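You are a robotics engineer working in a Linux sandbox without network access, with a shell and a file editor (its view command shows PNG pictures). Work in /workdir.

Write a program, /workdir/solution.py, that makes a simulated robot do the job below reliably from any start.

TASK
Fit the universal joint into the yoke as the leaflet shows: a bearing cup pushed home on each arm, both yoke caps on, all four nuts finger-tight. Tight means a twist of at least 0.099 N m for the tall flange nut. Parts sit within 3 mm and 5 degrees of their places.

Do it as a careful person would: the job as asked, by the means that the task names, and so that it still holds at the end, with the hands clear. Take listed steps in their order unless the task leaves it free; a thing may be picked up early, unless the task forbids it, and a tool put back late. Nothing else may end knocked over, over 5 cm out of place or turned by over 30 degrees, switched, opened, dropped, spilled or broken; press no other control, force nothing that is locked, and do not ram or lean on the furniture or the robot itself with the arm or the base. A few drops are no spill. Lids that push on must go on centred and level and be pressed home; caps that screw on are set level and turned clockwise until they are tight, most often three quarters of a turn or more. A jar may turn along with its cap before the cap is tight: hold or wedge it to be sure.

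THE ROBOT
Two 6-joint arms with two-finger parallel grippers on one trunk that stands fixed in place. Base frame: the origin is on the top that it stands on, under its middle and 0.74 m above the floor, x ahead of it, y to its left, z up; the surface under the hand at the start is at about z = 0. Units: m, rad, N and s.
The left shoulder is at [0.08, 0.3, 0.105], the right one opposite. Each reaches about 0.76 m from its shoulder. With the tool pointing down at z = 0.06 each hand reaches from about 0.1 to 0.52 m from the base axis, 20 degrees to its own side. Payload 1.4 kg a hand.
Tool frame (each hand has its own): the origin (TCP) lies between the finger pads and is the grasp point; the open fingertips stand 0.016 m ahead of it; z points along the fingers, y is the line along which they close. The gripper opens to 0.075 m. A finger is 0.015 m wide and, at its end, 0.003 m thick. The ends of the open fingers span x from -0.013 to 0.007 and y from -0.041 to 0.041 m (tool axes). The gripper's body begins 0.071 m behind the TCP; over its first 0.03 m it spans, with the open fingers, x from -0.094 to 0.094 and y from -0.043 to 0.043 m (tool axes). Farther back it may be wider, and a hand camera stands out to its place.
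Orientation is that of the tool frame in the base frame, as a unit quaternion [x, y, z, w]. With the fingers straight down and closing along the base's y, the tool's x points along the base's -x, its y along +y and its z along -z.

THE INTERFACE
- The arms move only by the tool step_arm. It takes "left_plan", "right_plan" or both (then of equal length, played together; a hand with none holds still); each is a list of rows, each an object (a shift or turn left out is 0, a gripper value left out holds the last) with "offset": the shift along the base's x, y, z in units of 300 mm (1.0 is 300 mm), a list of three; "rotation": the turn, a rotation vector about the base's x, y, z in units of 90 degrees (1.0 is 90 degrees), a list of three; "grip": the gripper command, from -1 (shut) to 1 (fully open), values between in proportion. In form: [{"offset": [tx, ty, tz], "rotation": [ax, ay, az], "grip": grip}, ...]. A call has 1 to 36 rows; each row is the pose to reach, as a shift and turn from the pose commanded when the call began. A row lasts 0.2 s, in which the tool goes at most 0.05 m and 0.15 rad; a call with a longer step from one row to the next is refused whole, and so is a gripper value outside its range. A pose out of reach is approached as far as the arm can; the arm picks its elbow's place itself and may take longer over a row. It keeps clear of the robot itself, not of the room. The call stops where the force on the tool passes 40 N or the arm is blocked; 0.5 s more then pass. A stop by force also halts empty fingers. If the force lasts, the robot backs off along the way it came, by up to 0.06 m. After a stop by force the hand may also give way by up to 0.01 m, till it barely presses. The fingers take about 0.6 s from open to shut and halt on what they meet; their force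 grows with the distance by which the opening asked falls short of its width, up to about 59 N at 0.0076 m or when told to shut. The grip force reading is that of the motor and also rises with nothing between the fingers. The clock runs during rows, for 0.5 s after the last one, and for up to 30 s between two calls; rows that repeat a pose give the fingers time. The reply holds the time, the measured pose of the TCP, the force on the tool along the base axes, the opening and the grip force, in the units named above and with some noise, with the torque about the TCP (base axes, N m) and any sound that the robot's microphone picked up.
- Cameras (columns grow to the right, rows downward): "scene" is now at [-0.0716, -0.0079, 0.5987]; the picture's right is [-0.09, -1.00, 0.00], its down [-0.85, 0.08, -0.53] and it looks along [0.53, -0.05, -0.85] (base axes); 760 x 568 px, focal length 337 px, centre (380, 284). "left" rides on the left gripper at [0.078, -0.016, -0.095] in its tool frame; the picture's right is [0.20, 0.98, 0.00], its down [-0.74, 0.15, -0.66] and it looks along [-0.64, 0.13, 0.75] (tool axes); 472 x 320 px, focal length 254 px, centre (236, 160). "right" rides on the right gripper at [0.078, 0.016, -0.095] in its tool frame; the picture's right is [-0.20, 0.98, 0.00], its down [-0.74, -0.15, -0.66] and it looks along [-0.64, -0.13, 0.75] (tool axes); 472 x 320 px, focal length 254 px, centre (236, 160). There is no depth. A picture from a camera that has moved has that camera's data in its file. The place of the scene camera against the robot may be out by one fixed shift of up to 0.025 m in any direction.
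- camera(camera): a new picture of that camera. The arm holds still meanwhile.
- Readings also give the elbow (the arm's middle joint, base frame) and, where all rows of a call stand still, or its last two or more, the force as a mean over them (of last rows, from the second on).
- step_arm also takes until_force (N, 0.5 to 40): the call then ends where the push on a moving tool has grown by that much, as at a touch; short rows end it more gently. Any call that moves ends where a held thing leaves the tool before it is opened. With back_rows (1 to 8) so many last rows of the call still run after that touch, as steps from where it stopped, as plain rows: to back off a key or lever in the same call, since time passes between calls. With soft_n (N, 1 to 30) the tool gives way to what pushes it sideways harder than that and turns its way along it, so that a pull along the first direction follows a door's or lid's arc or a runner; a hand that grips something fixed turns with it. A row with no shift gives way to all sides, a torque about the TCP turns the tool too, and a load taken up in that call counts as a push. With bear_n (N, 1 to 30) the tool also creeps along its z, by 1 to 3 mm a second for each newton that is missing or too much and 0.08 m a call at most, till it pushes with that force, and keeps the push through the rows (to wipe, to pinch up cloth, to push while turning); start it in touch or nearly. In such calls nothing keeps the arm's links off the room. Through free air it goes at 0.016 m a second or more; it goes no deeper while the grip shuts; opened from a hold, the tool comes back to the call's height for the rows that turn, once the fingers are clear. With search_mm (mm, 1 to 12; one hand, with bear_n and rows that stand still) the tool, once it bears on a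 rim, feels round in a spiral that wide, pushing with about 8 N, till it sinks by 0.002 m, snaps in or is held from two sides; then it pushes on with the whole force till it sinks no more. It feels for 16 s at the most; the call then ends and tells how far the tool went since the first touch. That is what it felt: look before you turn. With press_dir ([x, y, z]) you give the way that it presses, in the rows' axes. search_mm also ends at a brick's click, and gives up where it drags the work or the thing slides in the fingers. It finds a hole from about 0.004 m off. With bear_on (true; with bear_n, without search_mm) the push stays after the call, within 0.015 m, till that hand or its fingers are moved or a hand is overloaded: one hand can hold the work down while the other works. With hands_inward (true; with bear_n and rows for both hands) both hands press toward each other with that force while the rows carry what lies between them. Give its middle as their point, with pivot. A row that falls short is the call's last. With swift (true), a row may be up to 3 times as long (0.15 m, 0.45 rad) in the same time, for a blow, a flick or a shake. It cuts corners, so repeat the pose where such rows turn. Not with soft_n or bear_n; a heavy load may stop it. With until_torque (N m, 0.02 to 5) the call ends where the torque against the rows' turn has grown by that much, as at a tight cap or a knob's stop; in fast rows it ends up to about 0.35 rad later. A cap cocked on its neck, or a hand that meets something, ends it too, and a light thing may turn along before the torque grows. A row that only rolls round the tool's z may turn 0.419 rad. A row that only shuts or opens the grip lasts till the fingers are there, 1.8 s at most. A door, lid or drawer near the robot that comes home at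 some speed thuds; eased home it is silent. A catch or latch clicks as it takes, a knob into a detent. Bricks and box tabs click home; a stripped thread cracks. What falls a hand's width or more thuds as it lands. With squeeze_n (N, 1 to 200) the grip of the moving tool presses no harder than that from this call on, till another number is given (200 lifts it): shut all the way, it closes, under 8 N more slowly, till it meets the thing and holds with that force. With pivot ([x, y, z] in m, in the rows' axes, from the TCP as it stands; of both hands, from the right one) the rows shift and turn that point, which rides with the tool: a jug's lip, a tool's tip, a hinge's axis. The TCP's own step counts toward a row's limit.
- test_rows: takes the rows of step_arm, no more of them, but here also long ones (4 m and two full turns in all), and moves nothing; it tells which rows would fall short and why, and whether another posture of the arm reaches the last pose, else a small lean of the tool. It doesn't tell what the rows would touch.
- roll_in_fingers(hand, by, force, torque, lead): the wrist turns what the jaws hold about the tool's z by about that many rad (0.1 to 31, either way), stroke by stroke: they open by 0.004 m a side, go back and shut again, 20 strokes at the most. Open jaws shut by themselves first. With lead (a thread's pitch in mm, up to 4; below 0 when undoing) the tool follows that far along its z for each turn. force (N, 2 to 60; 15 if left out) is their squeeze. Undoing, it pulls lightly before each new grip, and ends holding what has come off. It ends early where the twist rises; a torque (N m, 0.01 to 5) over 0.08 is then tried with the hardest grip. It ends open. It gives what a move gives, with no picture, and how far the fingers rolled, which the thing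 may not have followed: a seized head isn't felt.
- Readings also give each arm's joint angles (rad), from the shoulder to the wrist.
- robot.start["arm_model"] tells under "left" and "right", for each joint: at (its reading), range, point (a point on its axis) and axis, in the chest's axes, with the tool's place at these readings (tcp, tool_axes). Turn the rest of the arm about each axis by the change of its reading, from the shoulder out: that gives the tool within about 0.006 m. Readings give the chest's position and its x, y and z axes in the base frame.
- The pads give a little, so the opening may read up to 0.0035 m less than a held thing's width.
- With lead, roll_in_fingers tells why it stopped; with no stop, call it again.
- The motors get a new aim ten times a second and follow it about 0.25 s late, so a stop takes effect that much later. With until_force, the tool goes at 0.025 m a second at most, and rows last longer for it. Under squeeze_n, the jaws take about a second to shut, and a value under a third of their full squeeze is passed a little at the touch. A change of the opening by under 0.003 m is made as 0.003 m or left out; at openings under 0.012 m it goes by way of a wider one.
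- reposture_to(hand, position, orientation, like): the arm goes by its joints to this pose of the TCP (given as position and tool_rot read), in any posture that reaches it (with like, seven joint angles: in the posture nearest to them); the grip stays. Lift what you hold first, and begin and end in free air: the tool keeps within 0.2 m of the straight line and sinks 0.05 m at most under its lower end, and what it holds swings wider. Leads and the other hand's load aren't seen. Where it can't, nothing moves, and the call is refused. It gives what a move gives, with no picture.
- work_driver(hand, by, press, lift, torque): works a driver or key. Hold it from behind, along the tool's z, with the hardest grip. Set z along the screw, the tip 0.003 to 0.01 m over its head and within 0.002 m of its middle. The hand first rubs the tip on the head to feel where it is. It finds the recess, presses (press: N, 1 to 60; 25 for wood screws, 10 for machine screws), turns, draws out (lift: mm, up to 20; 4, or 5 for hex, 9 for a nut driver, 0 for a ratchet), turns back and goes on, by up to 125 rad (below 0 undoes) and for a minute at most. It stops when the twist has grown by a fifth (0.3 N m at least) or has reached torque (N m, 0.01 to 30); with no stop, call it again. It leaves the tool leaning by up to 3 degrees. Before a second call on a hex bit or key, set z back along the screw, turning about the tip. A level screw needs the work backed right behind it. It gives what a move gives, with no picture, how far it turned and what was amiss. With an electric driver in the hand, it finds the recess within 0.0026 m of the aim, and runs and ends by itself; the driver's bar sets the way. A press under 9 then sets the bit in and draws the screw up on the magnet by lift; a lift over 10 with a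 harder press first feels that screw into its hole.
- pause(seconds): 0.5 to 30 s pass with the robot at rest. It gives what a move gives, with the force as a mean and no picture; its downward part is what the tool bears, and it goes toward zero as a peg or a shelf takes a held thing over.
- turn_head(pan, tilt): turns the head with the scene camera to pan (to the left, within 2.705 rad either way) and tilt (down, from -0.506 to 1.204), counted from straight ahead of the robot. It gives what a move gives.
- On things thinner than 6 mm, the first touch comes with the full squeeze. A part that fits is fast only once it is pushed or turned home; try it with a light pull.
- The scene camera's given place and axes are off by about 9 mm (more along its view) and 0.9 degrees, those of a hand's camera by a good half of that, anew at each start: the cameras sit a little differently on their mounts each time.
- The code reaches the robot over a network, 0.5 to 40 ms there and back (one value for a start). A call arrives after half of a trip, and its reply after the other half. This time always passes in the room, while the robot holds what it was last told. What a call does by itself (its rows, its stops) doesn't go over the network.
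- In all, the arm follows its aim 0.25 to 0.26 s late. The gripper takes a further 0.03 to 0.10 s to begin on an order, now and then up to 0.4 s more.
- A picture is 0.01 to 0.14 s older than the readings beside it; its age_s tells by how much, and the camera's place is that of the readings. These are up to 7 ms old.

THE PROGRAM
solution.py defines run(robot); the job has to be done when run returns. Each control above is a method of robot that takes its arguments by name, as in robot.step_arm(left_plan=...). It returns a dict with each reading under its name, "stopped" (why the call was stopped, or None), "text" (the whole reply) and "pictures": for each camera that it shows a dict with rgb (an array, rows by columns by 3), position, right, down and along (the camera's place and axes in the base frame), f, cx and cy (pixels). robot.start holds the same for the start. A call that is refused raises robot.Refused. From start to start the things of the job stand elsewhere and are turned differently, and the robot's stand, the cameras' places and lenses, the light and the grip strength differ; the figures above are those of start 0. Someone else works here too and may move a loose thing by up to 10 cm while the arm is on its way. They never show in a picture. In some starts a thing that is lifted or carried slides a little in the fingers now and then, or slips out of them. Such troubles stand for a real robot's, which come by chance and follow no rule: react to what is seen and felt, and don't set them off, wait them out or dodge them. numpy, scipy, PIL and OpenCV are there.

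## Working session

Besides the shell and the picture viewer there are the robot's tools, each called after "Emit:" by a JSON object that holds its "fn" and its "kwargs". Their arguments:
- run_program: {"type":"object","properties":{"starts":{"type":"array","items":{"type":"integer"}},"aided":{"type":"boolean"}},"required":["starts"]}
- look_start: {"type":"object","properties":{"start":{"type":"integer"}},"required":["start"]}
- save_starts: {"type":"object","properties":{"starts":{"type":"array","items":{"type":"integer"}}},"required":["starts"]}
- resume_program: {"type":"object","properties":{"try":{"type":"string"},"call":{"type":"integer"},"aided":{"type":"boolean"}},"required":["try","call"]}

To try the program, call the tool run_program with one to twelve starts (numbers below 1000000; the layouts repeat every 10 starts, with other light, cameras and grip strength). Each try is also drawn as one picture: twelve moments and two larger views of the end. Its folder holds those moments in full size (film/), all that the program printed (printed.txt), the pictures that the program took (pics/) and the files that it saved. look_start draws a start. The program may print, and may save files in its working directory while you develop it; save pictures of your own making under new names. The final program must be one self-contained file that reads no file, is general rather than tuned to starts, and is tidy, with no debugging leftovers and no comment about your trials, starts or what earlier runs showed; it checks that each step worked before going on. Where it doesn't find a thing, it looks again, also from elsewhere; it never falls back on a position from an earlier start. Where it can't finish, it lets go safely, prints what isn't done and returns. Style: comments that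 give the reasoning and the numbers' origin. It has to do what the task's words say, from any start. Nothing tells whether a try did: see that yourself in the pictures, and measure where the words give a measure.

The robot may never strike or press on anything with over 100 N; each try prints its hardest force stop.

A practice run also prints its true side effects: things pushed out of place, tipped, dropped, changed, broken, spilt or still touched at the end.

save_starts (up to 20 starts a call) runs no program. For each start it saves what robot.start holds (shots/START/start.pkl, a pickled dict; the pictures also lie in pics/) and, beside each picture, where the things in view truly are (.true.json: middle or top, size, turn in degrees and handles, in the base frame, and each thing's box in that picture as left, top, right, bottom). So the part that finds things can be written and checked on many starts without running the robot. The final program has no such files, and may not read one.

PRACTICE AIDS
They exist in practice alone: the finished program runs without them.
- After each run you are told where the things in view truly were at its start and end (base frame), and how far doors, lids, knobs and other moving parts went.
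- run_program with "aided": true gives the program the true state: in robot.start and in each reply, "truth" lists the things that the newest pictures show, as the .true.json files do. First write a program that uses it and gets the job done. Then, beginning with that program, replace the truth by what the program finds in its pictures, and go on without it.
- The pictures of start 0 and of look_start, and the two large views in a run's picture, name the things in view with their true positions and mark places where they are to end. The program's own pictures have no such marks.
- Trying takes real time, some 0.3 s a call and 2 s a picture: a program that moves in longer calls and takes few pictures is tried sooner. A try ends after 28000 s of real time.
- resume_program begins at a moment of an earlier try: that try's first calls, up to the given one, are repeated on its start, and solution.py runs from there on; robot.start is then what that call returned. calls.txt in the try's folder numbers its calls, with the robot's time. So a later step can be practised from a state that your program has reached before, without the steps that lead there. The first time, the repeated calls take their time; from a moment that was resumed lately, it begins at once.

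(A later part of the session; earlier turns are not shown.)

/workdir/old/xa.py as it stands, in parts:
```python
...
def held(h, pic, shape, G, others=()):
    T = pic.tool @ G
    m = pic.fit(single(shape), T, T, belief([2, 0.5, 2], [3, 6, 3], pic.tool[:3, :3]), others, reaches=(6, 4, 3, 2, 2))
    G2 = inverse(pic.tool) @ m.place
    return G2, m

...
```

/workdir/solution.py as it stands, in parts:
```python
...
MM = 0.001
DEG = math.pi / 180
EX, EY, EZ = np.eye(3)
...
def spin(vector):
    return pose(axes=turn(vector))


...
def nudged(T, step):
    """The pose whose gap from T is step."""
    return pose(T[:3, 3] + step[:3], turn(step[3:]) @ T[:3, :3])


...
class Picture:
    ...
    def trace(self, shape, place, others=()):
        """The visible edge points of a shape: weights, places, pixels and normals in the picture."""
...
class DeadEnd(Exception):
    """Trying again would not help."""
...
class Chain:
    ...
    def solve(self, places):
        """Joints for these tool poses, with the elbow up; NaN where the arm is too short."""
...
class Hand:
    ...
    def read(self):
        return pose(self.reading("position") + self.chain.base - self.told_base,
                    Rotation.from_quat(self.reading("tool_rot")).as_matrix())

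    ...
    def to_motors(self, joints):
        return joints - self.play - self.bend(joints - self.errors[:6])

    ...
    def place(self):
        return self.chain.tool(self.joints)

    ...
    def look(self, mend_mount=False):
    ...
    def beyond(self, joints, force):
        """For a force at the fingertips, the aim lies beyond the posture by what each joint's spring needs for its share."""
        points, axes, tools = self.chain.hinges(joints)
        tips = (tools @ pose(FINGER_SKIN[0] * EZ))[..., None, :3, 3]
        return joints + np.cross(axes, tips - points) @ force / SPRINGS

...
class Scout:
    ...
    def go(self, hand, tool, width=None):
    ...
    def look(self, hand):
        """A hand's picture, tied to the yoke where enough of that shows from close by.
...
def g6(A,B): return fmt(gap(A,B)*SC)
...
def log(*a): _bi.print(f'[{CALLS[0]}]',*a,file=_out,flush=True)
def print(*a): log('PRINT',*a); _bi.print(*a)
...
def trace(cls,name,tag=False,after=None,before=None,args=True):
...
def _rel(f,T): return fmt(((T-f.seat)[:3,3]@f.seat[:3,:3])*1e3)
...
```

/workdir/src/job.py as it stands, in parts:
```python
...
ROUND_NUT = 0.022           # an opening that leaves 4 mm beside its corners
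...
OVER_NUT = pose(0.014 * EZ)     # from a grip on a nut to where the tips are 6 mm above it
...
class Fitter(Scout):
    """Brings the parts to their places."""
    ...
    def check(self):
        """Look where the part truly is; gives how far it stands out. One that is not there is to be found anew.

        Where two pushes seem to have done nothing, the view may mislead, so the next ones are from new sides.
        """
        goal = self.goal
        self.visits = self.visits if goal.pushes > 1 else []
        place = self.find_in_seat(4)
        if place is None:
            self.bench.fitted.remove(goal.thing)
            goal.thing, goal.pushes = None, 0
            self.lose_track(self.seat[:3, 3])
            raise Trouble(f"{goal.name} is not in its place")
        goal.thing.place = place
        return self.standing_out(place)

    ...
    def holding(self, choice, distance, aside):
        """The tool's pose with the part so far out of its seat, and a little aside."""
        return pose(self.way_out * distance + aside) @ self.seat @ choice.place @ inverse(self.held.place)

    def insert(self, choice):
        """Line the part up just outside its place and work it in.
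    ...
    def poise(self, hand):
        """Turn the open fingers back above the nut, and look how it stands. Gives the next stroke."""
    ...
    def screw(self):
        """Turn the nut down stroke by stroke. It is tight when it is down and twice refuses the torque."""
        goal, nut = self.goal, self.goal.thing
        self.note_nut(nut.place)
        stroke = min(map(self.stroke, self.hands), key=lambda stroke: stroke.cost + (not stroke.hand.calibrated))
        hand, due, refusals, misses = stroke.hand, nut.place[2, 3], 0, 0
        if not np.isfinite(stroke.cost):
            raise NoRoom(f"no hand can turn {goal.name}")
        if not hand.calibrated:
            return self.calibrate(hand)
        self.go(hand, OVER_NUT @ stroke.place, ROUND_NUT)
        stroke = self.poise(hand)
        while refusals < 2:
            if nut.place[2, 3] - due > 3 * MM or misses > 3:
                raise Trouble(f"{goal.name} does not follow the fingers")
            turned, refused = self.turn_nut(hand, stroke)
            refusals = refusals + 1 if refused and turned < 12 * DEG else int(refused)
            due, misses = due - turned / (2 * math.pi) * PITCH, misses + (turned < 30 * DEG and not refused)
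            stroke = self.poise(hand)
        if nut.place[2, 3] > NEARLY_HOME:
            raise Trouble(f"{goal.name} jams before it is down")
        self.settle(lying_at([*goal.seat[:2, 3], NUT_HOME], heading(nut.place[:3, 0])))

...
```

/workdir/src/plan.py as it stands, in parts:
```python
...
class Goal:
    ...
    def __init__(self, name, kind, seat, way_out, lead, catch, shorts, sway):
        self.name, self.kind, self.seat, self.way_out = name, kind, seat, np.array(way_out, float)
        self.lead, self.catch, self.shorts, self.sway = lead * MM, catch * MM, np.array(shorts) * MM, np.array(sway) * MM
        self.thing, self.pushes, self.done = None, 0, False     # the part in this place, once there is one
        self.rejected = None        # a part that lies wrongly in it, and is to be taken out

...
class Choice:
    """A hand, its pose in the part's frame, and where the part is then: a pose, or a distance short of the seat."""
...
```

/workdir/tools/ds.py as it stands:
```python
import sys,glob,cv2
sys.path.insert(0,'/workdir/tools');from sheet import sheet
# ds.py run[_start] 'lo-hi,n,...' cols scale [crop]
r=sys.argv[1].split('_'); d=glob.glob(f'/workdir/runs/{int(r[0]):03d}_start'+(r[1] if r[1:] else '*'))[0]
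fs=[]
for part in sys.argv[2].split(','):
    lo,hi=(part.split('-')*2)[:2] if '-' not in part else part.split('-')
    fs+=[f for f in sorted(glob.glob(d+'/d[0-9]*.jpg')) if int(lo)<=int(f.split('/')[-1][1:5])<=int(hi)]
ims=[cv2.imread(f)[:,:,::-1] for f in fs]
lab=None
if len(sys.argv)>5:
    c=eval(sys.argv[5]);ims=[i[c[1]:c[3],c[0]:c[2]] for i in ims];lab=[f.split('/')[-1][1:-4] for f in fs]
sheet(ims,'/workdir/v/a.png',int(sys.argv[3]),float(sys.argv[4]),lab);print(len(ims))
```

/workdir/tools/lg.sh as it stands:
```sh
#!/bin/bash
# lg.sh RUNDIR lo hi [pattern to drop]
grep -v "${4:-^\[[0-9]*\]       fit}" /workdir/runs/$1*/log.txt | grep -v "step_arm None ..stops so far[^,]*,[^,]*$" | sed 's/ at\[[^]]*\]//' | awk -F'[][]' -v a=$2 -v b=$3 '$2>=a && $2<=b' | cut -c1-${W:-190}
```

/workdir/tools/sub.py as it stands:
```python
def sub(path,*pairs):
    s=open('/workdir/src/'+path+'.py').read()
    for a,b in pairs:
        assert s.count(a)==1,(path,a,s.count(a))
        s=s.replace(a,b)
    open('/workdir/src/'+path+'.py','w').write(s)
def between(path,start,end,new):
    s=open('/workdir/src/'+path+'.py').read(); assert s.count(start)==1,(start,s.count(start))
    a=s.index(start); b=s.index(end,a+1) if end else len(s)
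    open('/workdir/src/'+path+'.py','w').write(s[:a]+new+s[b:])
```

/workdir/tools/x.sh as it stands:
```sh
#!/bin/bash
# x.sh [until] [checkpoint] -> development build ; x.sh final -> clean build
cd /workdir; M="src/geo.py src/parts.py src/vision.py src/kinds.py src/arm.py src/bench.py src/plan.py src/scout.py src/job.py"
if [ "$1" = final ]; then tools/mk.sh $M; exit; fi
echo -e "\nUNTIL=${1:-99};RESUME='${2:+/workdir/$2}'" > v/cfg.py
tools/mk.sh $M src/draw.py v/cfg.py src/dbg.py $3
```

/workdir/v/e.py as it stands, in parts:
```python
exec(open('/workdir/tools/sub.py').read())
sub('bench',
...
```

```bash
cd /workdir; cat v/phantom.txt; W=200 tools/lg.sh 058_start191 890 985 | grep -v "camera None\|locate merit\|relocate" | head -120; grep -n "passed its" runs/058_start191/log.txt | cut -c1-150
```

```text
start154 15 []
start155 15 []
start156 15 []
start157 15 []
start158 15 []
start159 15 []
start160 15 []
start163 15 []
start166 15 []
start181 17 [(428, 'the first nut', True)]
start182 15 []
[893]    glide ->  (0.0s) miss[-0.9 -0.9 0.2 -0.4 0.4 0.3] w=22.3 g=0.1 F=[0.6, -0.9, 1.9] M=[-0.02, 0.02, 0.02]
[894]    open_to 0 ->  (0.0s) w=12.2 g=28.4 F=[1.1, 1.0, 0.5] M=[0.02, -0.02, 0.02]
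[895]    turn None by 175 w=12.2 g=28.0 F=[3.9, -0.3, 3.9] M=[0.07, 0.12, 0.08]
[896]    open_to 0.0220 ->  (0.0s) w=22.3 g=0.0 F=[0.0, 0.7, 1.2] M=[-0.02, -0.03, 0.0]
[900]    glide ->  (0.0s) miss[-1.1 -0.8 -0.2 -0.3 -0.0 0.4] w=22.3 g=0.1 F=[0.5, 0.4, 1.1] M=[-0.01, 0.0, 0.04]
[901]    open_to 0 ->  (0.0s) w=13.7 g=30.1 F=[-2.5, -1.5, 0.2] M=[-0.04, 0.0, -0.02]
[902]    turn None by 175 w=12.2 g=28.1 F=[3.0, -1.5, 8.9] M=[0.03, -0.1, 0.06]
[903]    open_to 0.0220 ->  (0.0s) w=22.3 g=0.0 F=[-0.1, -0.8, 1.1] M=[-0.06, 0.01, 0.03]
[907]    glide ->  (0.0s) miss[-1.1 -1.7 0.6 -0.4 0.1 0.3] w=22.3 g=0.1 F=[2.0, 1.6, 2.7] M=[-0.03, 0.02, -0.03]
[908]    open_to 0 ->  (0.0s) w=13.7 g=29.2 F=[-2.9, -1.9, -0.4] M=[-0.02, 0.0, 0.0]
[909]    turn None by 173 w=12.2 g=28.6 F=[3.0, 0.4, 6.6] M=[-0.07, -0.01, 0.01]
[910]    open_to 0.0220 ->  (0.0s) w=22.3 g=0.2 F=[1.1, -1.1, -0.1] M=[0.0, 0.0, -0.01]
[914]    glide ->  (0.0s) miss[-1.5 -1.6 0.7 -0.3 0.4 0.6] w=22.3 g=0.0 F=[1.0, 1.9, 1.7] M=[0.0, 0.01, 0.05]
[915]    open_to 0 ->  (0.0s) w=13.7 g=30.2 F=[-2.4, -2.1, 0.0] M=[0.08, -0.05, 0.07]
[916]    turn None by 173 w=12.2 g=28.8 F=[2.8, 1.6, 4.5] M=[-0.09, 0.1, 0.03]
[917]    open_to 0.0220 ->  (0.0s) w=22.3 g=0.1 F=[1.9, 1.0, 2.1] M=[-0.04, 0.04, 0.01]
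[921]    glide ->  (0.0s) miss[-0.6 -0.9 0.8 -0.2 0.1 1.0] w=22.3 g=0.0 F=[0.4, -0.5, 1.0] M=[-0.07, -0.02, -0.03]
[922]    open_to 0 ->  (0.0s) w=12.2 g=27.6 F=[-1.0, 0.5, 0.4] M=[-0.02, -0.12, 0.03]
[923]    turn None by 174 w=12.2 g=27.1 F=[-1.5, -2.7, 3.2] M=[-0.05, -0.14, 0.02]
[924]    open_to 0.0220 ->  (0.0s) w=22.3 g=0.1 F=[0.0, -1.0, 0.3] M=[-0.01, 0.0, 0.0]
[928]    glide ->  (0.0s) miss[-1.6 -1.7 0.8 -0.2 0.1 0.6] w=22.3 g=0.1 F=[2.0, 1.3, 1.3] M=[0.0, -0.04, 0.04]
[929]    open_to 0 ->  (0.0s) w=13.7 g=28.9 F=[1.1, 1.7, 0.1] M=[-0.02, -0.02, 0.0]
[930]    turn None by 189 w=12.2 g=28.6 F=[3.5, -1.2, 3.7] M=[-0.01, 0.03, 0.02]
[931]    open_to 0.0220 ->  (0.0s) w=22.3 g=0.1 F=[0.7, -0.2, -0.8] M=[0.0, -0.01, 0.02]
[935]    glide ->  (0.0s) miss[-0.7 -1.6 0.7 -0.2 0.2 0.1] w=22.3 g=0.0 F=[-0.5, 1.0, 1.9] M=[-0.04, 0.0, 0.0]
[936]    open_to 0 ->  (0.0s) w=14.0 g=26.5 F=[-1.4, -1.6, 0.0] M=[0.01, -0.11, -0.01]
[937]    turn None by 174 w=12.2 g=27.9 F=[1.1, 0.6, 4.6] M=[-0.1, -0.04, 0.04]
[938]    open_to 0.0220 ->  (0.0s) w=22.3 g=0.1 F=[2.0, 0.7, 1.3] M=[0.02, 0.04, 0.03]
[942]    glide ->  (0.0s) miss[-0.8 -1.8 0.6 -0.2 0.2 0.9] w=22.3 g=0.0 F=[1.5, 3.5, 1.1] M=[-0.11, 0.02, 0.07]
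[943]    open_to 0 ->  (0.0s) w=12.2 g=27.6 F=[2.1, 3.1, 1.8] M=[-0.05, 0.02, 0.07]
[944]    turn None by 174 w=12.2 g=26.9 F=[2.4, 1.9, 4.7] M=[-0.12, 0.0, 0.01]
[945]    open_to 0.0220 ->  (0.0s) w=22.3 g=0.0 F=[0.9, 0.2, 1.2] M=[0.06, 0.0, 0.05]
[949]    glide ->  (0.0s) miss[-0.2 -1.2 0.8 -0.4 0.4 0.5] w=22.3 g=0.0 F=[0.0, -0.3, 0.8] M=[-0.04, 0.01, 0.07]
[950]    open_to 0 ->  (0.0s) w=12.2 g=26.3 F=[1.8, -0.1, 0.2] M=[-0.01, 0.1, 0.02]
[951]    turn None by 174 w=12.2 g=29.2 F=[-1.3, -2.5, 2.3] M=[-0.03, -0.03, 0.04]
[952]    open_to 0.0220 ->  (0.0s) w=22.3 g=0.1 F=[1.5, 0.3, 2.4] M=[0.03, 0.0, 0.04]
[956]    glide ->  (0.0s) miss[-0.6 -1.9 0.7 -0.3 0.4 0.1] w=22.3 g=0.1 F=[0.7, 0.2, 2.0] M=[-0.07, -0.02, -0.02]
[957]    open_to 0 ->  (0.0s) w=13.7 g=28.1 F=[0.2, 1.1, -1.0] M=[0.03, -0.09, 0.02]
[958]    turn None by 189 w=12.2 g=27.9 F=[2.7, -1.5, 7.1] M=[-0.01, 0.11, 0.05]
[959]    open_to 0.0220 ->  (0.0s) w=22.3 g=0.0 F=[-0.1, -2.2, 0.1] M=[0.05, 0.02, 0.04]
[963]    glide ->  (0.0s) miss[-0.8 -1.7 1.6 -0.4 0.3 0.3] w=22.3 g=0.1 F=[-1.0, 0.4, 2.6] M=[-0.02, -0.01, 0.0]
[964]    open_to 0 ->  (0.0s) w=13.7 g=29.2 F=[-0.2, 1.5, 0.3] M=[-0.01, -0.05, 0.0]
[965]     step_arm stopped in row 24 (right hand): the torque grew by the amount asked; the commanded pose is now the measured one ['stopped in row 24 (right hand): the torque grew by the amount asked
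[965]    turn stopped in row 24 (right hand): the torque grew by the amount asked; the commanded pose is now the measured one by 149 w=12.2 g=27.7 F=[-0.8, 0.3, -0.5] M=[0.01, -0.02, -0.02]
[966]    open_to 0.0220 ->  (0.0s) w=22.3 g=0.0 F=[-0.3, -0.3, 0.2] M=[0.02, 0.01, 0.0]
[970]    glide ->  (0.0s) miss[-0.5 -1.7 0.3 -0.1 0.1 0.5] w=22.3 g=0.1 F=[0.6, 1.7, 0.7] M=[-0.06, 0.0, 0.0]
[971]    open_to 0 ->  (0.0s) w=13.7 g=29.7 F=[-2.1, -2.2, 1.3] M=[0.11, 0.04, 0.0]
[972]     step_arm stopped in row 5 (right hand): the torque grew by the amount asked; the commanded pose is now the measured one ['stopped in row 5 (right hand): the torque grew by the amount asked; 
[972]    turn stopped in row 5 (right hand): the torque grew by the amount asked; the commanded pose is now the measured one by 22 w=12.2 g=28.2 F=[2.6, 2.2, 2.0] M=[0.05, 0.02, -0.09]
[973]    open_to 0.0220 ->  (0.0s) w=22.3 g=0.1 F=[1.5, 2.2, -0.1] M=[0.01, 0.01, -0.02]
[977]    glide ->  (0.0s) miss[-1.3 0.2 0.0 -0.1 0.1 0.3] w=22.3 g=0.0 F=[0.3, 0.0, 1.5] M=[-0.02, 0.04, 0.02]
[978]    open_to 0 ->  (0.0s) w=12.2 g=26.8 F=[0.1, -0.6, 0.7] M=[0.0, 0.04, -0.03]
[979]     step_arm stopped in row 3 (right hand): the torque grew by the amount asked; the commanded pose is now the measured one ['stopped in row 3 (right hand): the torque grew by the amount asked; 
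[979]    turn stopped in row 3 (right hand): the torque grew by the amount asked; the commanded pose is now the measured one by 4 w=12.2 g=27.7 F=[2.2, 3.9, 2.5] M=[-0.04, 0.04, 0.05]
[980]    open_to 0.0220 ->  (0.0s) w=22.3 g=0.0 F=[-1.0, -0.9, -0.8] M=[0.01, -0.01, 0.02]
[983] > achieve the fourth nut t=1781.5 real=1572
[983] > pick t=1781.5 real=1572
[983]    find nut  -> nut[74.5 -64.1 6.5 0.0 0.0 150.1]  (0.0s) 
[983]    pick nut[74.5 -64.1 6.5 0.0 0.0 150.1]  -> Choice(0.7 right w=0.013000000000000001 short=None grasp[-0.6 -1.1 14.5 151.1 87.3 -13.2])
[984]    open_to 0.0270 ->  (0.0s) w=27.4 g=0.1 F=[0.2, -0.5, -1.9] M=[0.02, -0.04, 0.05]
[985]    travel ->  (0.2s) right miss[0.6 -0.5 0.7 0.3 -0.6 0.3] q=[81 -6 125 54 8 50] w=27.4 g=0.1 F=[0.5, -1.1, 1.9] M=[-0.03, -0.1, 0.02]
21:[833]     step_arm stopped in row 5 (right hand): the force on the tool passed its limit at 48 N (the readings are from after the stop); the comman
22:[833]    press -> stopped in row 5 (right hand): the force on the tool passed its limit at 48 N (the readings are from after the stop); the command
```

```bash
cd /workdir; W=230 tools/lg.sh 058_start191 0 889 | grep -v "camera None\|locate merit\|relocate\|step_arm stopped" | head -90; python3 tools/ds.py 57_181 '428' 1 1.0
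```

```text
[830] > achieve the third nut t=1542.5 real=1298
[831]    watch ->  (0.4s) held[0.0 0.1 0.0 0.1 0.0 0.0] off seat[-2.2 1.2 2.2] 
[832]    watch ->  (0.4s) held[-0.2 0.1 0.2 0.1 -0.4 0.0] off seat[-2.3 1.2 2.0] 
[832] > insert Choice(0.4 right w=None short=0.0  place[0.0 0.0 0.0 -0.0 -0.0 -120.0]) t=1542.5 real=1301
[833]    press -> stopped in row 5 (right hand): the force on the tool passed its limit at 48 N (the readings are from after the stop); the commanded pose is now the measured one (0.0s) 0.1N miss[1.6 -0.8 -2.7 12.5 4.1 0.8] w=14.4
[834]    open_to 0.0214 ->  (0.0s) w=21.2 g=0.1 F=[-0.9, -0.5, -0.5] M=[0.05, -0.03, -0.06]
[835]    glide ->  (0.0s) miss[-1.6 1.6 -0.9 -0.3 0.4 0.2] w=21.2 g=0.0 F=[-2.9, 2.0, 0.9] M=[0.0, -0.01, -0.07]
[835] TEST: would note [232.8 -151.8 101.9 33.9 26.6 -41.8]
[835] > pick t=1547.1 real=1305
[835] > inspect [204.0 -136.0 8.0] nut 0.0000 t=1547.1 real=1305
[835] > visit [204.0 -136.0 14.0] t=1547.1 real=1305
[837]    open_to 0.0750 ->  (0.0s) w=74.9 g=0.1 F=[0.9, -0.7, 1.6] M=[0.01, 0.07, -0.03]
[838]    travel ->  (0.3s) right miss[-0.4 0.5 -0.2 -0.2 0.0 -0.0] q=[-3 -37 147 56 -38 22] w=74.9 g=0.0 F=[2.3, -0.6, 2.4] M=[0.05, 0.0, 0.03]
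[839]    identify  [204.0 -136.0 8.0] nut 0.0000 ->  (0.5s) 
[839]    identify  [181.6 -207.7 10.5] -> nut[182.6 -207.5 6.5 0.0 0.0 47.1]  (0.6s) 
[839] < inspect 
[839]    find nut  -> nut[182.6 -207.5 6.5 0.0 0.0 47.1]  (2.9s) 
[839]    pick nut[182.6 -207.5 6.5 0.0 0.0 47.1]  -> Choice(0.8 right w=0.013000000000000001 short=None grasp[0.0 0.0 13.5 155.9 90.0 0.0])
[840]    open_to 0.0270 ->  (0.0s) w=27.0 g=0.0 F=[-0.2, -0.2, -0.2] M=[0.04, 0.01, -0.01]
[841]    travel ->  (0.1s) right miss[-0.9 1.3 -0.5 0.0 -0.1 0.1] q=[19 -25 140 65 0 92] w=27.0 g=0.1 F=[-0.1, 0.0, -1.1] M=[0.04, -0.04, 0.02]
[842] > confirm  nut[182.6 -207.5 6.5 0.0 0.0 47.1]  t=1561.6 real=1319
[842]    identify  [182.6 -207.5 6.5] -> nut[182.2 -206.9 6.5 0.0 0.0 52.1]  (0.7s) 
[843]    glide ->  (0.0s) miss[-1.0 -0.9 1.0 -0.1 0.6 -0.4] w=27.0 g=0.1 F=[0.1, 1.7, 1.2] M=[0.01, 0.01, 0.0]
[845]    glide ->  (0.0s) miss[-0.3 -0.1 -1.0 -0.1 -0.2 0.2] w=27.0 g=0.2 F=[-0.5, 0.0, 0.6] M=[0.01, 0.03, -0.03]
[847]    glide ->  (0.0s) miss[0.4 -0.1 -0.5 0.2 -0.0 0.1] w=27.0 g=0.1 F=[-2.0, -0.8, -1.1] M=[0.01, 0.01, -0.01]
[849]    glide ->  (0.0s) miss[0.4 0.1 -0.8 0.1 0.1 0.1] w=27.0 g=0.1 F=[-1.2, -1.3, -0.9] M=[0.05, 0.01, 0.04]
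[851]    glide ->  (0.0s) miss[0.3 0.1 0.6 0.1 -0.4 -0.1] w=27.0 g=0.1 F=[-0.5, -0.2, 0.2] M=[0.08, -0.03, 0.0]
[853]    open_to 0 ->  (0.0s) w=12.2 g=28.8 F=[1.7, 1.6, 0.6] M=[-0.01, 0.0, 0.01]
[854]    glide ->  (0.0s) miss[0.1 -0.3 -0.4 -0.1 -0.1 -0.2] w=12.2 g=27.7 F=[-0.4, 0.7, -2.3] M=[0.04, -0.02, -0.02]
[854] > put t=1573.3 real=1333
[855]    watch ->  (0.1s) held[0.5 0.1 0.2 -0.0 0.4 0.0] off seat[0.9 -72.2 -57.6] 
[855]    put -> Choice(0.4 right w=None short=0.0  place[0.0 0.0 0.0 0.0 0.0 180.0]) (0.0s) 
[855] > insert Choice(0.4 right w=None short=0.0  place[0.0 0.0 0.0 0.0 0.0 180.0]) t=1573.3 real=1333
[856]    travel ->  (0.2s) right miss[1.0 1.1 0.6 0.1 0.1 -0.3] q=[35 0 103 76 -0 20] w=12.2 g=29.1 F=[-4.3, -2.9, -1.9] M=[0.09, -0.01, -0.06]
[856] > line_up Choice(0.4 right w=None short=0.0  place[0.0 0.0 0.0 0.0 0.0 180.0]) [0.0 0.0 0.7] [-0.0 0.1 13.8 -155.7 -89.9 0.6] t=1577.5 real=1339
[857]    watch ->  (0.2s) held[0.6 0.0 -0.0 0.0 0.4 0.0] off seat[-3.1 3.3 17.9] 
[858]    glide ->  (0.0s) miss[-1.1 0.3 0.9 -0.2 0.2 0.1] w=12.2 g=28.7 F=[1.9, 2.6, 1.3] M=[0.03, 0.04, -0.07]
[859]    watch ->  (0.2s) held[0.6 -0.0 -0.1 -0.0 0.4 0.0] off seat[-0.8 -1.2 14.1] 
[860]    glide ->  (0.0s) miss[-1.3 -0.4 2.5 0.0 0.2 -0.0] w=12.2 g=28.6 F=[1.7, 1.8, 10.8] M=[-0.02, -0.14, -0.02]
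[861]    glide ->  (0.0s) miss[0.8 0.4 -2.6 0.1 -0.2 0.1] w=12.2 g=28.6 F=[-2.1, -2.0, -2.2] M=[0.06, 0.03, -0.03]
[861] PRINT Working on the third nut: the nut meets something in its way.
[861] > put t=1581.8 real=1346
[862]    watch ->  (0.2s) held[0.5 0.0 0.1 0.0 0.4 0.0] off seat[0.3 0.4 44.6] 
[862]    put -> Choice(0.4 right w=None short=0.0  place[0.0 0.0 0.0 -0.0 -0.0 -120.0]) (0.0s) 
[862] > insert Choice(0.4 right w=None short=0.0  place[0.0 0.0 0.0 -0.0 -0.0 -120.0]) t=1581.8 real=1347
[863]    travel ->  (0.1s) right miss[-0.7 -1.0 -1.1 -0.0 -0.3 0.1] q=[44 -1 105 76 -0 -32] w=12.2 g=28.1 F=[1.7, 2.2, 1.6] M=[-0.06, -0.02, -0.05]
[863] > line_up Choice(0.4 right w=None short=0.0  place[0.0 0.0 0.0 -0.0 -0.0 -120.0]) [0.0 0.0 0.7] [-0.0 0.0 13.7 -155.7 -89.9 0.5] t=1584.9 real=1351
[864]    watch ->  (0.2s) held[0.6 -0.0 -0.1 0.0 0.2 0.0] off seat[-0.8 -1.3 17.1] 
[865]    glide ->  (0.0s) miss[-0.3 -0.3 1.5 -0.1 -0.1 0.0] w=12.2 g=28.6 F=[-2.0, -1.5, 1.5] M=[0.07, -0.06, 0.0]
[866]    watch ->  (0.2s) held[0.6 0.0 -0.2 0.0 -0.0 -0.0] off seat[-1.4 -0.5 14.2] 
[867]    glide ->  (0.0s) miss[-1.1 0.1 3.1 0.3 -0.1 -0.1] w=12.2 g=28.7 F=[-0.3, 3.8, 14.7] M=[0.18, -0.14, -0.04]
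[868]    glide ->  (0.0s) miss[1.1 0.2 -4.1 -0.0 -0.0 0.2] w=12.2 g=28.7 F=[-2.8, -1.6, -1.7] M=[0.02, -0.02, 0.01]
[868] PRINT Working on the third nut: the nut meets something in its way.
[868] > put t=1589.2 real=1358
[869]    watch ->  (0.2s) held[0.8 0.0 -0.0 -0.0 0.5 0.0] off seat[0.2 0.9 44.3] 
[869]    put -> Choice(3.7 right w=None short=None  place[76.0 -64.0 6.5 0.0 0.0 150.0]) (0.5s) 
[869] > put_down Choice(3.7 right w=None short=None  place[76.0 -64.0 6.5 0.0 0.0 150.0]) t=1589.2 real=1359
[870]    travel ->  (0.1s) right miss[1.8 -2.2 0.3 0.1 -0.0 0.3] q=[76 -0 121 59 0 45] w=12.2 g=28.2 F=[0.0, -1.2, 1.8] M=[-0.07, 0.0, 0.03]
[871]    watch ->  (0.2s) held[0.6 0.0 -0.1 -0.0 0.2 0.0] off seat[-172.2 -45.6 -57.7] 
[872]    glide ->  (0.0s) miss[0.3 1.3 -0.7 -0.2 -0.3 -0.1] w=12.2 g=28.3 F=[0.3, -0.5, 2.2] M=[-0.03, -0.04, 0.04]
[873]    glide ->  (0.0s) miss[-1.1 -0.3 1.6 0.0 0.2 -0.1] w=12.2 g=28.8 F=[0.3, 1.1, 7.3] M=[0.02, -0.14, 0.0]
[874]    press ->  (0.0s) 0.1N miss[-0.4 0.2 0.4 -0.0 0.0 0.3] w=12.2 g=28.5 F=[0.6, -0.1, 0.7] M=[0.01, -0.07, 0.0]
[875]    open_to 0.0272 ->  (0.0s) w=27.4 g=0.0 F=[0.2, 1.2, 0.5] M=[-0.02, -0.04, 0.03]
[876]    glide ->  (0.0s) miss[-1.2 -0.4 -1.7 -0.1 0.2 -0.1] w=27.4 g=0.0 F=[0.7, 0.3, -2.2] M=[0.03, -0.07, 0.0]
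[876] > see_if_taken t=1601.9 real=1376
[876] > visit [232.6 -154.6 111.0]  [0.0 0.0 1000.0] t=1601.9 real=1376
[877]    open_to 0.0750 ->  (0.0s) w=74.9 g=0.0 F=[0.2, -0.6, -2.1] M=[-0.01, 0.0, 0.01]
[878]    travel ->  (0.1s) right miss[-0.4 -1.2 0.6 0.2 0.5 0.3] q=[42 -39 126 61 14 52] w=74.9 g=0.1 F=[-0.3, 1.1, 0.2] M=[0.02, 0.03, -0.02]
[879]       through 0.29 score 0.39 along 0.60
[879]    measure -> [232.5 -154.8 98.9 0.8 -0.2 -55.9] (0.1s) off seat[0.0 -0.2 -0.1] 
[879] > finish t=1606.9 real=1380
[879] > check t=1606.9 real=1380
[879] > visit [232.6 -154.6 111.0] nut[232.5 -154.8 98.9 0.8 -0.2 -55.9]  [0.0 0.0 1000.0] t=1606.9 real=1380
[880]    travel ->  (0.1s) right miss[-0.7 0.5 0.6 -0.1 -0.1 -0.0] q=[43 -39 126 61 16 53] w=74.9 g=0.0 F=[0.2, -1.0, 1.4] M=[-0.01, 0.04, 0.04]
[881]       through 0.18 score 0.40 along 0.60
[881]    measure -> [232.5 -154.7 99.0 0.6 -0.1 -56.4] (0.1s) off seat[-0.0 -0.2 0.0] 
[881] > screw t=1608.5 real=1382
[882]    open_to 0.0220 ->  (0.0s) w=22.0 g=0.1 F=[0.1, -0.2, -1.3] M=[0.0, -0.01, -0.02]
[883]    travel ->  (0.1s) right miss[-0.7 0.5 0.5 -0.1 -0.2 -0.2] q=[49 -7 110 76 0 -75] w=22.0 g=0.0 F=[-0.1, 0.3, 0.1] M=[-0.03, -0.05, -0.02]
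[886]    glide ->  (0.0s) miss[-0.7 -1.9 -0.4 -0.3 0.2 -0.1] w=22.0 g=0.1 F=[2.2, 2.8, 1.3] M=[-0.04, -0.01, -0.01]
[887]    open_to 0 ->  (0.0s) w=12.2 g=29.8 F=[1.1, 3.3, 3.4] M=[-0.05, 0.01, -0.02]
[888]    turn None by 189 w=12.2 g=29.0 F=[1.5, -0.2, 5.0] M=[-0.05, 0.0, 0.06]
[889]    open_to 0.0220 ->  (0.0s) w=22.3 g=0.1 F=[0.8, 1.2, 0.9] M=[0.01, 0.03, 0.03]
1
```

View /workdir/v/a.png

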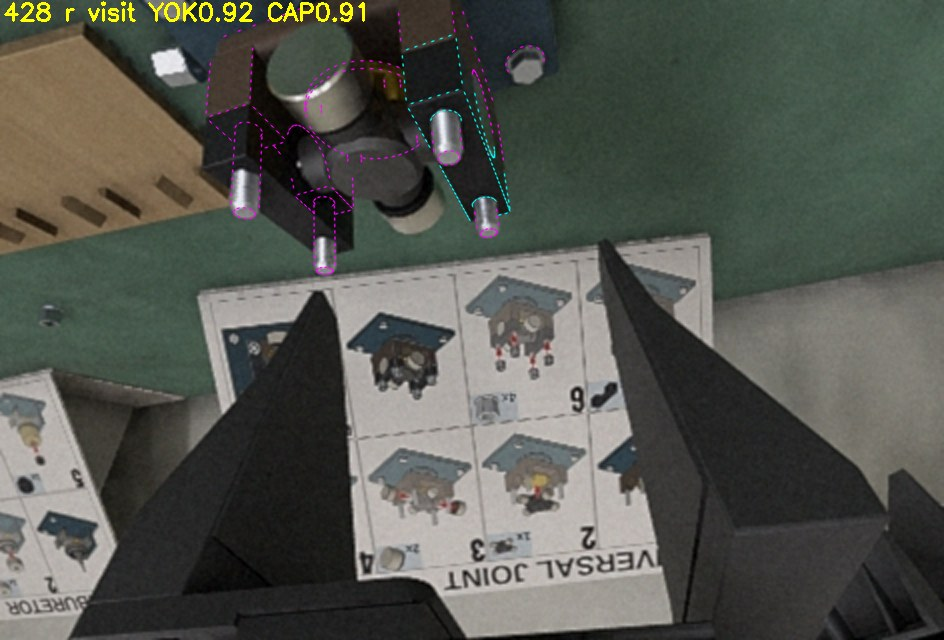

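```bash
cd /workdir; python3 - <<'E'
exec(open('/workdir/tools/sub.py').read())
sub('job',
('''        Where two pushes seem to have done nothing, the view may mislead, so the next ones are from new sides.
''','''        Where two tries to bring it home seem to have done nothing, the view may mislead, so the next ones are from new sides.
'''),
('''        self.go(hand, OVER_NUT @ stroke.place, ROUND_NUT)
        stroke = self.poise(hand)
''','''        self.go(hand, OVER_NUT @ stroke.place, ROUND_NUT)
        goal.pushes += 1
        stroke = self.poise(hand)
'''))
E
sed -i 's/goal\.pushes/goal.tries/g' src/job.py; sed -i 's/self.thing, self.pushes, self.done = None, 0, False     # the part in this place, once there is one/self.thing, self.done = None, False     # the part in this place, once there is one\n        self.tries = 0              # how often it was pushed or turned/' src/plan.py; grep -n "pushes\|\.tries" src/*.py
cat > v/extra.py <<'E'

trace(Fitter,'stays_behind',args=False);trace(Fitter,'see_if_taken',True)
_first=[True];_put0=Fitter.put
def _put2(f,*a,**k):
    if not _first[0]: return _put0(f,*a,**k)
    _first[0]=False; h=f.busy; h.grip=-1.0
    for g in f.goals: g.tries=g.pushes
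    f.look(h); f.look(h)
    f.held.place=nudged(f.taken,np.array([-1.7*MM,0.3*MM,-0.8*MM,0,0.2*DEG,0.2*DEG]))
    choice=Choice(0.4,h,short=0.0,place=spin(-120*DEG*EZ)); aside=np.array([0.2,-0.7,0.7])*MM
    log('TEST off',g6(f.holding(choice,2.4*MM,aside),h.place),_rel(f,h.place@f.held.place))
    h.aim=h.to_motors(h.beyond(h.chain.solve(f.holding(choice,2.4*MM,aside)),-4*f.way_out))
    saved=(Fitter.go,Fitter.line_up,Fitter.work_in,Fitter.is_within)
    Fitter.go=lambda *a,**k:None; Fitter.line_up=lambda *a:True; Fitter.work_in=lambda *a:None
    Fitter.is_within=lambda f,d: d>3*MM and saved[3](f,d)
    try: f.insert(choice)
    finally: Fitter.go,Fitter.line_up,Fitter.work_in,Fitter.is_within=saved
Fitter.put=_put2
_turns=[0];_turn0=Fitter.turn_nut
def _turn2(f,*a):
    _turns[0]+=1
    if _turns[0]>2: raise DeadEnd('enough')
    return _turn0(f,*a)
Fitter.turn_nut=_turn2
E
tools/x.sh 99 runs/057_start191/ck_0830.pkl v/extra.py; python3 -c "import ast;ast.parse(open('solution.py').read())"
```

```text
src/job.py:123:        self.visits = self.visits if goal.tries > 1 else []
src/job.py:127:            goal.thing, goal.tries = None, 0
src/job.py:428:        goal.tries += 1
src/job.py:492:        goal.tries += 1
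src/job.py:510:        """Home is within half of the task's 3 mm; after more and harder pushes, within all of it."""
src/job.py:512:        home = out < np.clip(1 + 0.5 * goal.tries, 1.5, 3) * MM
src/job.py:517:        elif home and (goal.tries or goal.kind is SPIDERS):
src/job.py:519:        elif goal.tries < 5:
src/job.py:520:            self.push(8 + 4 * goal.tries)
src/kinds.py:95:def pushes():
src/kinds.py:149:KINDS, PUSHES, SHOVES = (SPIDERS, CAPS, CUPS, NUTS), np.array(list(pushes())), np.array(list(shoves()))
src/plan.py:217:        self.tries = 0              # how often it was pushed or turned
```

Emit:
{"fn": "resume_program", "kwargs": {"try": "057_start191", "call": 893}}

```text
start 191: the program ran to its end; ended at 1598 s after 30 calls; force stops 0; side effects: none; picture: runs/059_start191/film.png
truly, at the start (base frame, m): new joint spider middle [0.214, 0.04, 0.012], turned 157.0 degrees; bearing cup middle [0.359, -0.176, 0.022], turned -50.0 degrees; bearing cup middle [0.395, -0.219, 0.022], turned -50.0 degrees; bearing cup middle [0.431, -0.262, 0.022], turned -50.0 degrees; bearing cup middle [0.467, -0.305, 0.022], turned -50.0 degrees; yoke cap middle [0.116, 0.001, 0.01], turned -12.0 degrees; yoke cap middle [0.106, -0.17, 0.01], turned -39.0 degrees; tall flange nut middle [0.183, -0.212, 0.007], turned 79.0 degrees; tall flange nut middle [0.305, -0.409, 0.007], turned -99.0 degrees; tall flange nut middle [0.592, -0.27, 0.007], turned -17.0 degrees; joint parts board middle [0.388, -0.261, 0.008], turned -50.0 degrees; scrap tray middle [0.555, -0.449, 0.015], turned -45.0 degrees; universal joint leaflet middle [0.493, 0.064, 0.133], turned -58.0 degrees; new float middle [0.619, -0.569, 0.01], turned -45.0 degrees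; brown float middle [0.682, -0.506, 0.01], turned -45.0 degrees
truly, at the end (base frame, m): new joint spider middle [0.225, -0.119, 0.066], turned 135.0 degrees; bearing cup middle [0.248, -0.142, 0.066], turned 45.0 degrees; bearing cup middle [0.202, -0.096, 0.066], turned -135.0 degrees; bearing cup middle [0.248, -0.096, 0.066], turned 135.0 degrees; bearing cup middle [0.202, -0.142, 0.066], turned -45.0 degrees; yoke cap middle [0.204, -0.097, 0.076], turned 45.0 degrees; yoke cap middle [0.25, -0.144, 0.076], turned 45.0 degrees; tall flange nut middle [0.183, -0.212, 0.007], turned 79.0 degrees; tall flange nut middle [0.266, -0.127, 0.092], turned -91.0 degrees; tall flange nut middle [0.187, -0.113, 0.092], turned 29.0 degrees; tall flange nut middle [0.233, -0.16, 0.098], turned -49.0 degrees; joint parts board middle [0.388, -0.262, 0.008], turned -50.0 degrees; scrap tray middle [0.555, -0.449, 0.015], turned -45.0 degrees; new float middle [0.619, -0.569, 0.01], turned -45.0 degrees; universal joint leaflet middle [0.493, 0.064, 0.133], turned -58.0 degrees; brown float middle [0.682, -0.506, 0.01], turned -45.0 degrees
Stopped: enough.
Not done: the third nut, the fourth nut.
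```

```bash
cd /workdir; W=230 tools/lg.sh 059_start191 0 889 | grep -v "camera None\|locate merit\|relocate" | head -50
```

```text
[830] > achieve the third nut t=1542.5 real=0
[832] TEST off [0.4 -1.0 0.5 0.0 -0.4 -0.0] [1.6 -0.8 3.6]
[832] > insert Choice(0.4 right w=None short=0.0  place[0.0 0.0 0.0 -0.0 -0.0 -120.0]) t=1542.5 real=2
[833]    glide ->  (0.0s) miss[1.7 -2.5 -9.5 -1.9 -1.6 0.8] w=12.2 g=28.7 F=[-1.5, -0.1, -6.0] M=[0.05, 0.02, -0.05]
[834]    watch ->  (0.2s) held[-1.9 0.3 0.0 0.1 0.3 0.1] off seat[1.8 -1.0 3.9] 
[834]    stays_behind -> True (0.2s) 
[835]    press ->  (0.0s) 0.1N miss[-0.3 0.4 -0.7 -0.1 0.2 -0.0] w=12.2 g=28.9 F=[0.1, -5.0, 1.5] M=[-0.04, -0.04, -0.02]
[836]    open_to 0.0192 ->  (0.0s) w=19.1 g=0.0 F=[2.2, -2.3, -1.3] M=[0.04, 0.02, -0.01]
[837]    glide ->  (0.0s) miss[1.6 -0.1 -0.5 -0.0 -0.1 -0.1] w=19.1 g=0.1 F=[-2.1, 1.7, 0.2] M=[0.0, -0.02, -0.03]
[837] > finish t=1549.0 real=10
[837] > check t=1549.0 real=10
[837] > visit [232.6 -154.6 111.0] nut[232.9 -156.2 102.2 -1.3 -2.1 -43.3]  [0.0 0.0 1000.0] t=1549.0 real=10
[838]    open_to 0.0750 ->  (0.0s) w=74.9 g=0.0 F=[2.7, -0.5, 0.3] M=[0.02, -0.01, 0.0]
[839]    travel ->  (0.1s) right miss[-2.0 0.8 0.1 0.1 0.4 0.0] q=[2 -39 132 58 -32 25] w=74.9 g=0.0 F=[-0.7, -1.2, -0.9] M=[0.08, 0.08, 0.05]
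[840]       through 0.50 score 0.40 along 0.66
[840]    measure -> [230.4 -155.5 100.6 0.7 -0.4 -73.2] (0.1s) off seat[-1.0 -2.2 1.6] 
[840] > screw t=1555.0 real=16
[841]    open_to 0.0220 ->  (0.0s) w=22.0 g=0.1 F=[2.0, 0.0, 0.7] M=[0.03, 0.0, 0.02]
[842]    travel ->  (0.1s) right miss[0.3 -2.0 2.4 -0.1 -0.4 -0.3] q=[47 -5 108 77 0 -59] w=22.0 g=0.1 F=[0.9, -0.6, 1.6] M=[-0.05, -0.02, 0.01]
[845]    glide ->  (0.0s) miss[0.8 0.1 0.2 0.1 -0.2 -0.2] w=22.0 g=0.1 F=[-0.6, 0.6, 1.5] M=[-0.06, 0.01, -0.01]
[846]    open_to 0 ->  (0.0s) w=12.2 g=27.2 F=[1.0, 2.6, 4.2] M=[0.01, 0.04, -0.02]
[847]    turn None by 160 w=12.2 g=27.0 F=[2.7, -2.9, 7.9] M=[0.08, -0.01, 0.06]
[848]    open_to 0.0220 ->  (0.0s) w=22.3 g=0.1 F=[-0.4, 0.3, -0.4] M=[-0.01, 0.01, 0.02]
[852]    glide ->  (0.0s) miss[-0.9 -1.4 -0.4 -0.4 0.2 0.6] w=22.3 g=0.0 F=[0.5, 1.5, 1.5] M=[-0.02, -0.03, 0.02]
[853]    open_to 0 ->  (0.0s) w=12.2 g=26.8 F=[2.3, 2.6, 2.6] M=[-0.05, 0.07, -0.01]
[854]    turn None by 174 w=12.2 g=26.2 F=[3.8, -0.5, 5.7] M=[-0.1, 0.09, 0.02]
[855]    open_to 0.0220 ->  (0.0s) w=22.3 g=0.1 F=[0.2, 0.8, 1.3] M=[-0.03, -0.02, 0.03]
[858] PRINT Stopped: enough.
[858] > park t=1590.5 real=59
[859]    open_to 0.0750 ->  (0.0s) w=74.9 g=0.0 F=[-0.3, -0.4, -0.6] M=[0.01, -0.03, -0.01]
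[860]    travel ->  (0.1s) right miss[-1.1 -1.3 1.6 -0.3 -0.2 0.5] q=[-20 25 73 80 -2 0] w=74.9 g=0.0 F=[-1.2, 1.7, -0.7] M=[-0.01, 0.02, 0.04]
[860] PRINT Not done: the third nut, the fourth nut.
[860] end t 1598.0 real 67 cpu 3
```

```bash
cd /workdir; sed -i 's/goal\.tries/goal.efforts/g; s/Where two tries to bring it home seem/Where two efforts to bring it home seem/' src/job.py; sed -i 's/self.tries = 0              # how often it was pushed or turned/self.efforts = 0            # how often it was pushed or turned/' src/plan.py; tools/x.sh final; python3 -m pyflakes solution.py 2>&1 | head; python3 -c "
import ast;ast.parse(open('solution.py').read())
import importlib.util as u;s=u.spec_from_file_location('s','solution.py');m=u.module_from_spec(s);s.loader.exec_module(m);print('ok')"; wc -l solution.py; awk '{ if (length($0)>135) c++ } END {print c+0}' solution.py; grep -n "open(\|pickle\|truth\|\.tries\|\.pushes" solution.py; diff old/src055/solution.py solution.py | grep '^>' | cut -c1-170; mkdir -p old/src060; cp src/* solution.py old/src060/ 2>/dev/null
```

```text
python3.13: No module named pyflakes
ok
2721 solution.py
10
>         if not np.isfinite(path).all():
>             raise Trouble("a move is out of reach")
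>         self.thing, self.done = None, False     # the part in this place, once there is one
>         self.efforts = 0            # how often it was pushed or turned
>     def find_in_seat(self, views):
>         """The pose of a part that is in the seat or partly so; None if so many views show none."""
>         for _ in range(views):
>                 return place
>         return None
> 
>     def check(self):
>         """Look where the part truly is; gives how far it stands out. One that is not there is to be found anew.
> 
>         Where two efforts to bring it home seem to have done nothing, the view may mislead, so the next ones are from new sides.
>         """
>         goal = self.goal
>         self.visits = self.visits if goal.efforts > 1 else []
>         place = self.find_in_seat(4)
>         if place is None:
>             self.bench.fitted.remove(goal.thing)
>             goal.thing, goal.efforts = None, 0
>             self.lose_track(self.seat[:3, 3])
>             raise Trouble(f"{goal.name} is not in its place")
>         goal.thing.place = place
>         return self.standing_out(place)
> 
>     def see_if_taken(self):
>         """Where a part would not go in, the seat may hold one that was taken for lost."""
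>         self.misfits, place = 0, self.find_in_seat(2)
>         if place is not None:
>             self.note_fitted(place)
> 
>     def note_fitted(self, place):
>         self.goal.thing = Thing(self.goal.kind, place)
>         self.bench.fitted.append(self.goal.thing)
>         self.held = None
>             self.note_fitted(self.seat)
>             self.work_in(choice, aside)
>             if self.is_within(goal.catch) or self.stays_behind(choice, aside):
>                 return self.note_fitted(self.let_go(SLACK).place @ inverse(choice.place))
>     def is_within(self, distance):
>         """Whether the held part is on its way in, and no farther than this from its seat."""
>         place = self.busy.place @ self.held.place
>         return self.on_line(place) and self.standing_out(place) < distance
> 
>     def stays_behind(self, choice, aside):
>         """Draw the part back. If it does not come half way, it has taken hold: a view along a stud tells little of the height."""
>         self.busy.glide(self.holding(choice, self.goal.lead + 0.007, aside), pace=0.008, pressing=True)
>         self.watch()
>         return self.is_within((self.goal.catch + self.goal.lead) / 2)
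> 
>             if self.busy.reading("ft_force")[2] > BEARING:
>                 self.break_off("meets something in its way")
>             self.misfits += 1
>         if not self.on_line(picture.tool @ self.held.place):
>             self.break_off("does not get into line")
>         return True
> 
>     def break_off(self, reason):
>         """Straight up, since the part may hang on a stud."""
>         self.misfits += 1
>         self.busy.glide(HOVER @ self.busy.place)
>         raise Trouble(f"the {self.held.kind.name} {reason}")
>         """Sway the part in, step by step.
>         goal.efforts += 1
>         goal.efforts += 1
>         home = out < np.clip(1 + 0.5 * goal.efforts, 1.5, 3) * MM
>         elif home and (goal.efforts or goal.kind is SPIDERS):
>         elif goal.efforts < 5:
>             self.push(8 + 4 * goal.efforts)
>         self.goal, self.planner, self.hint, self.misfits = goal, None, None, 0
>                 elif self.misfits and not self.held:
>                     self.see_if_taken()
```

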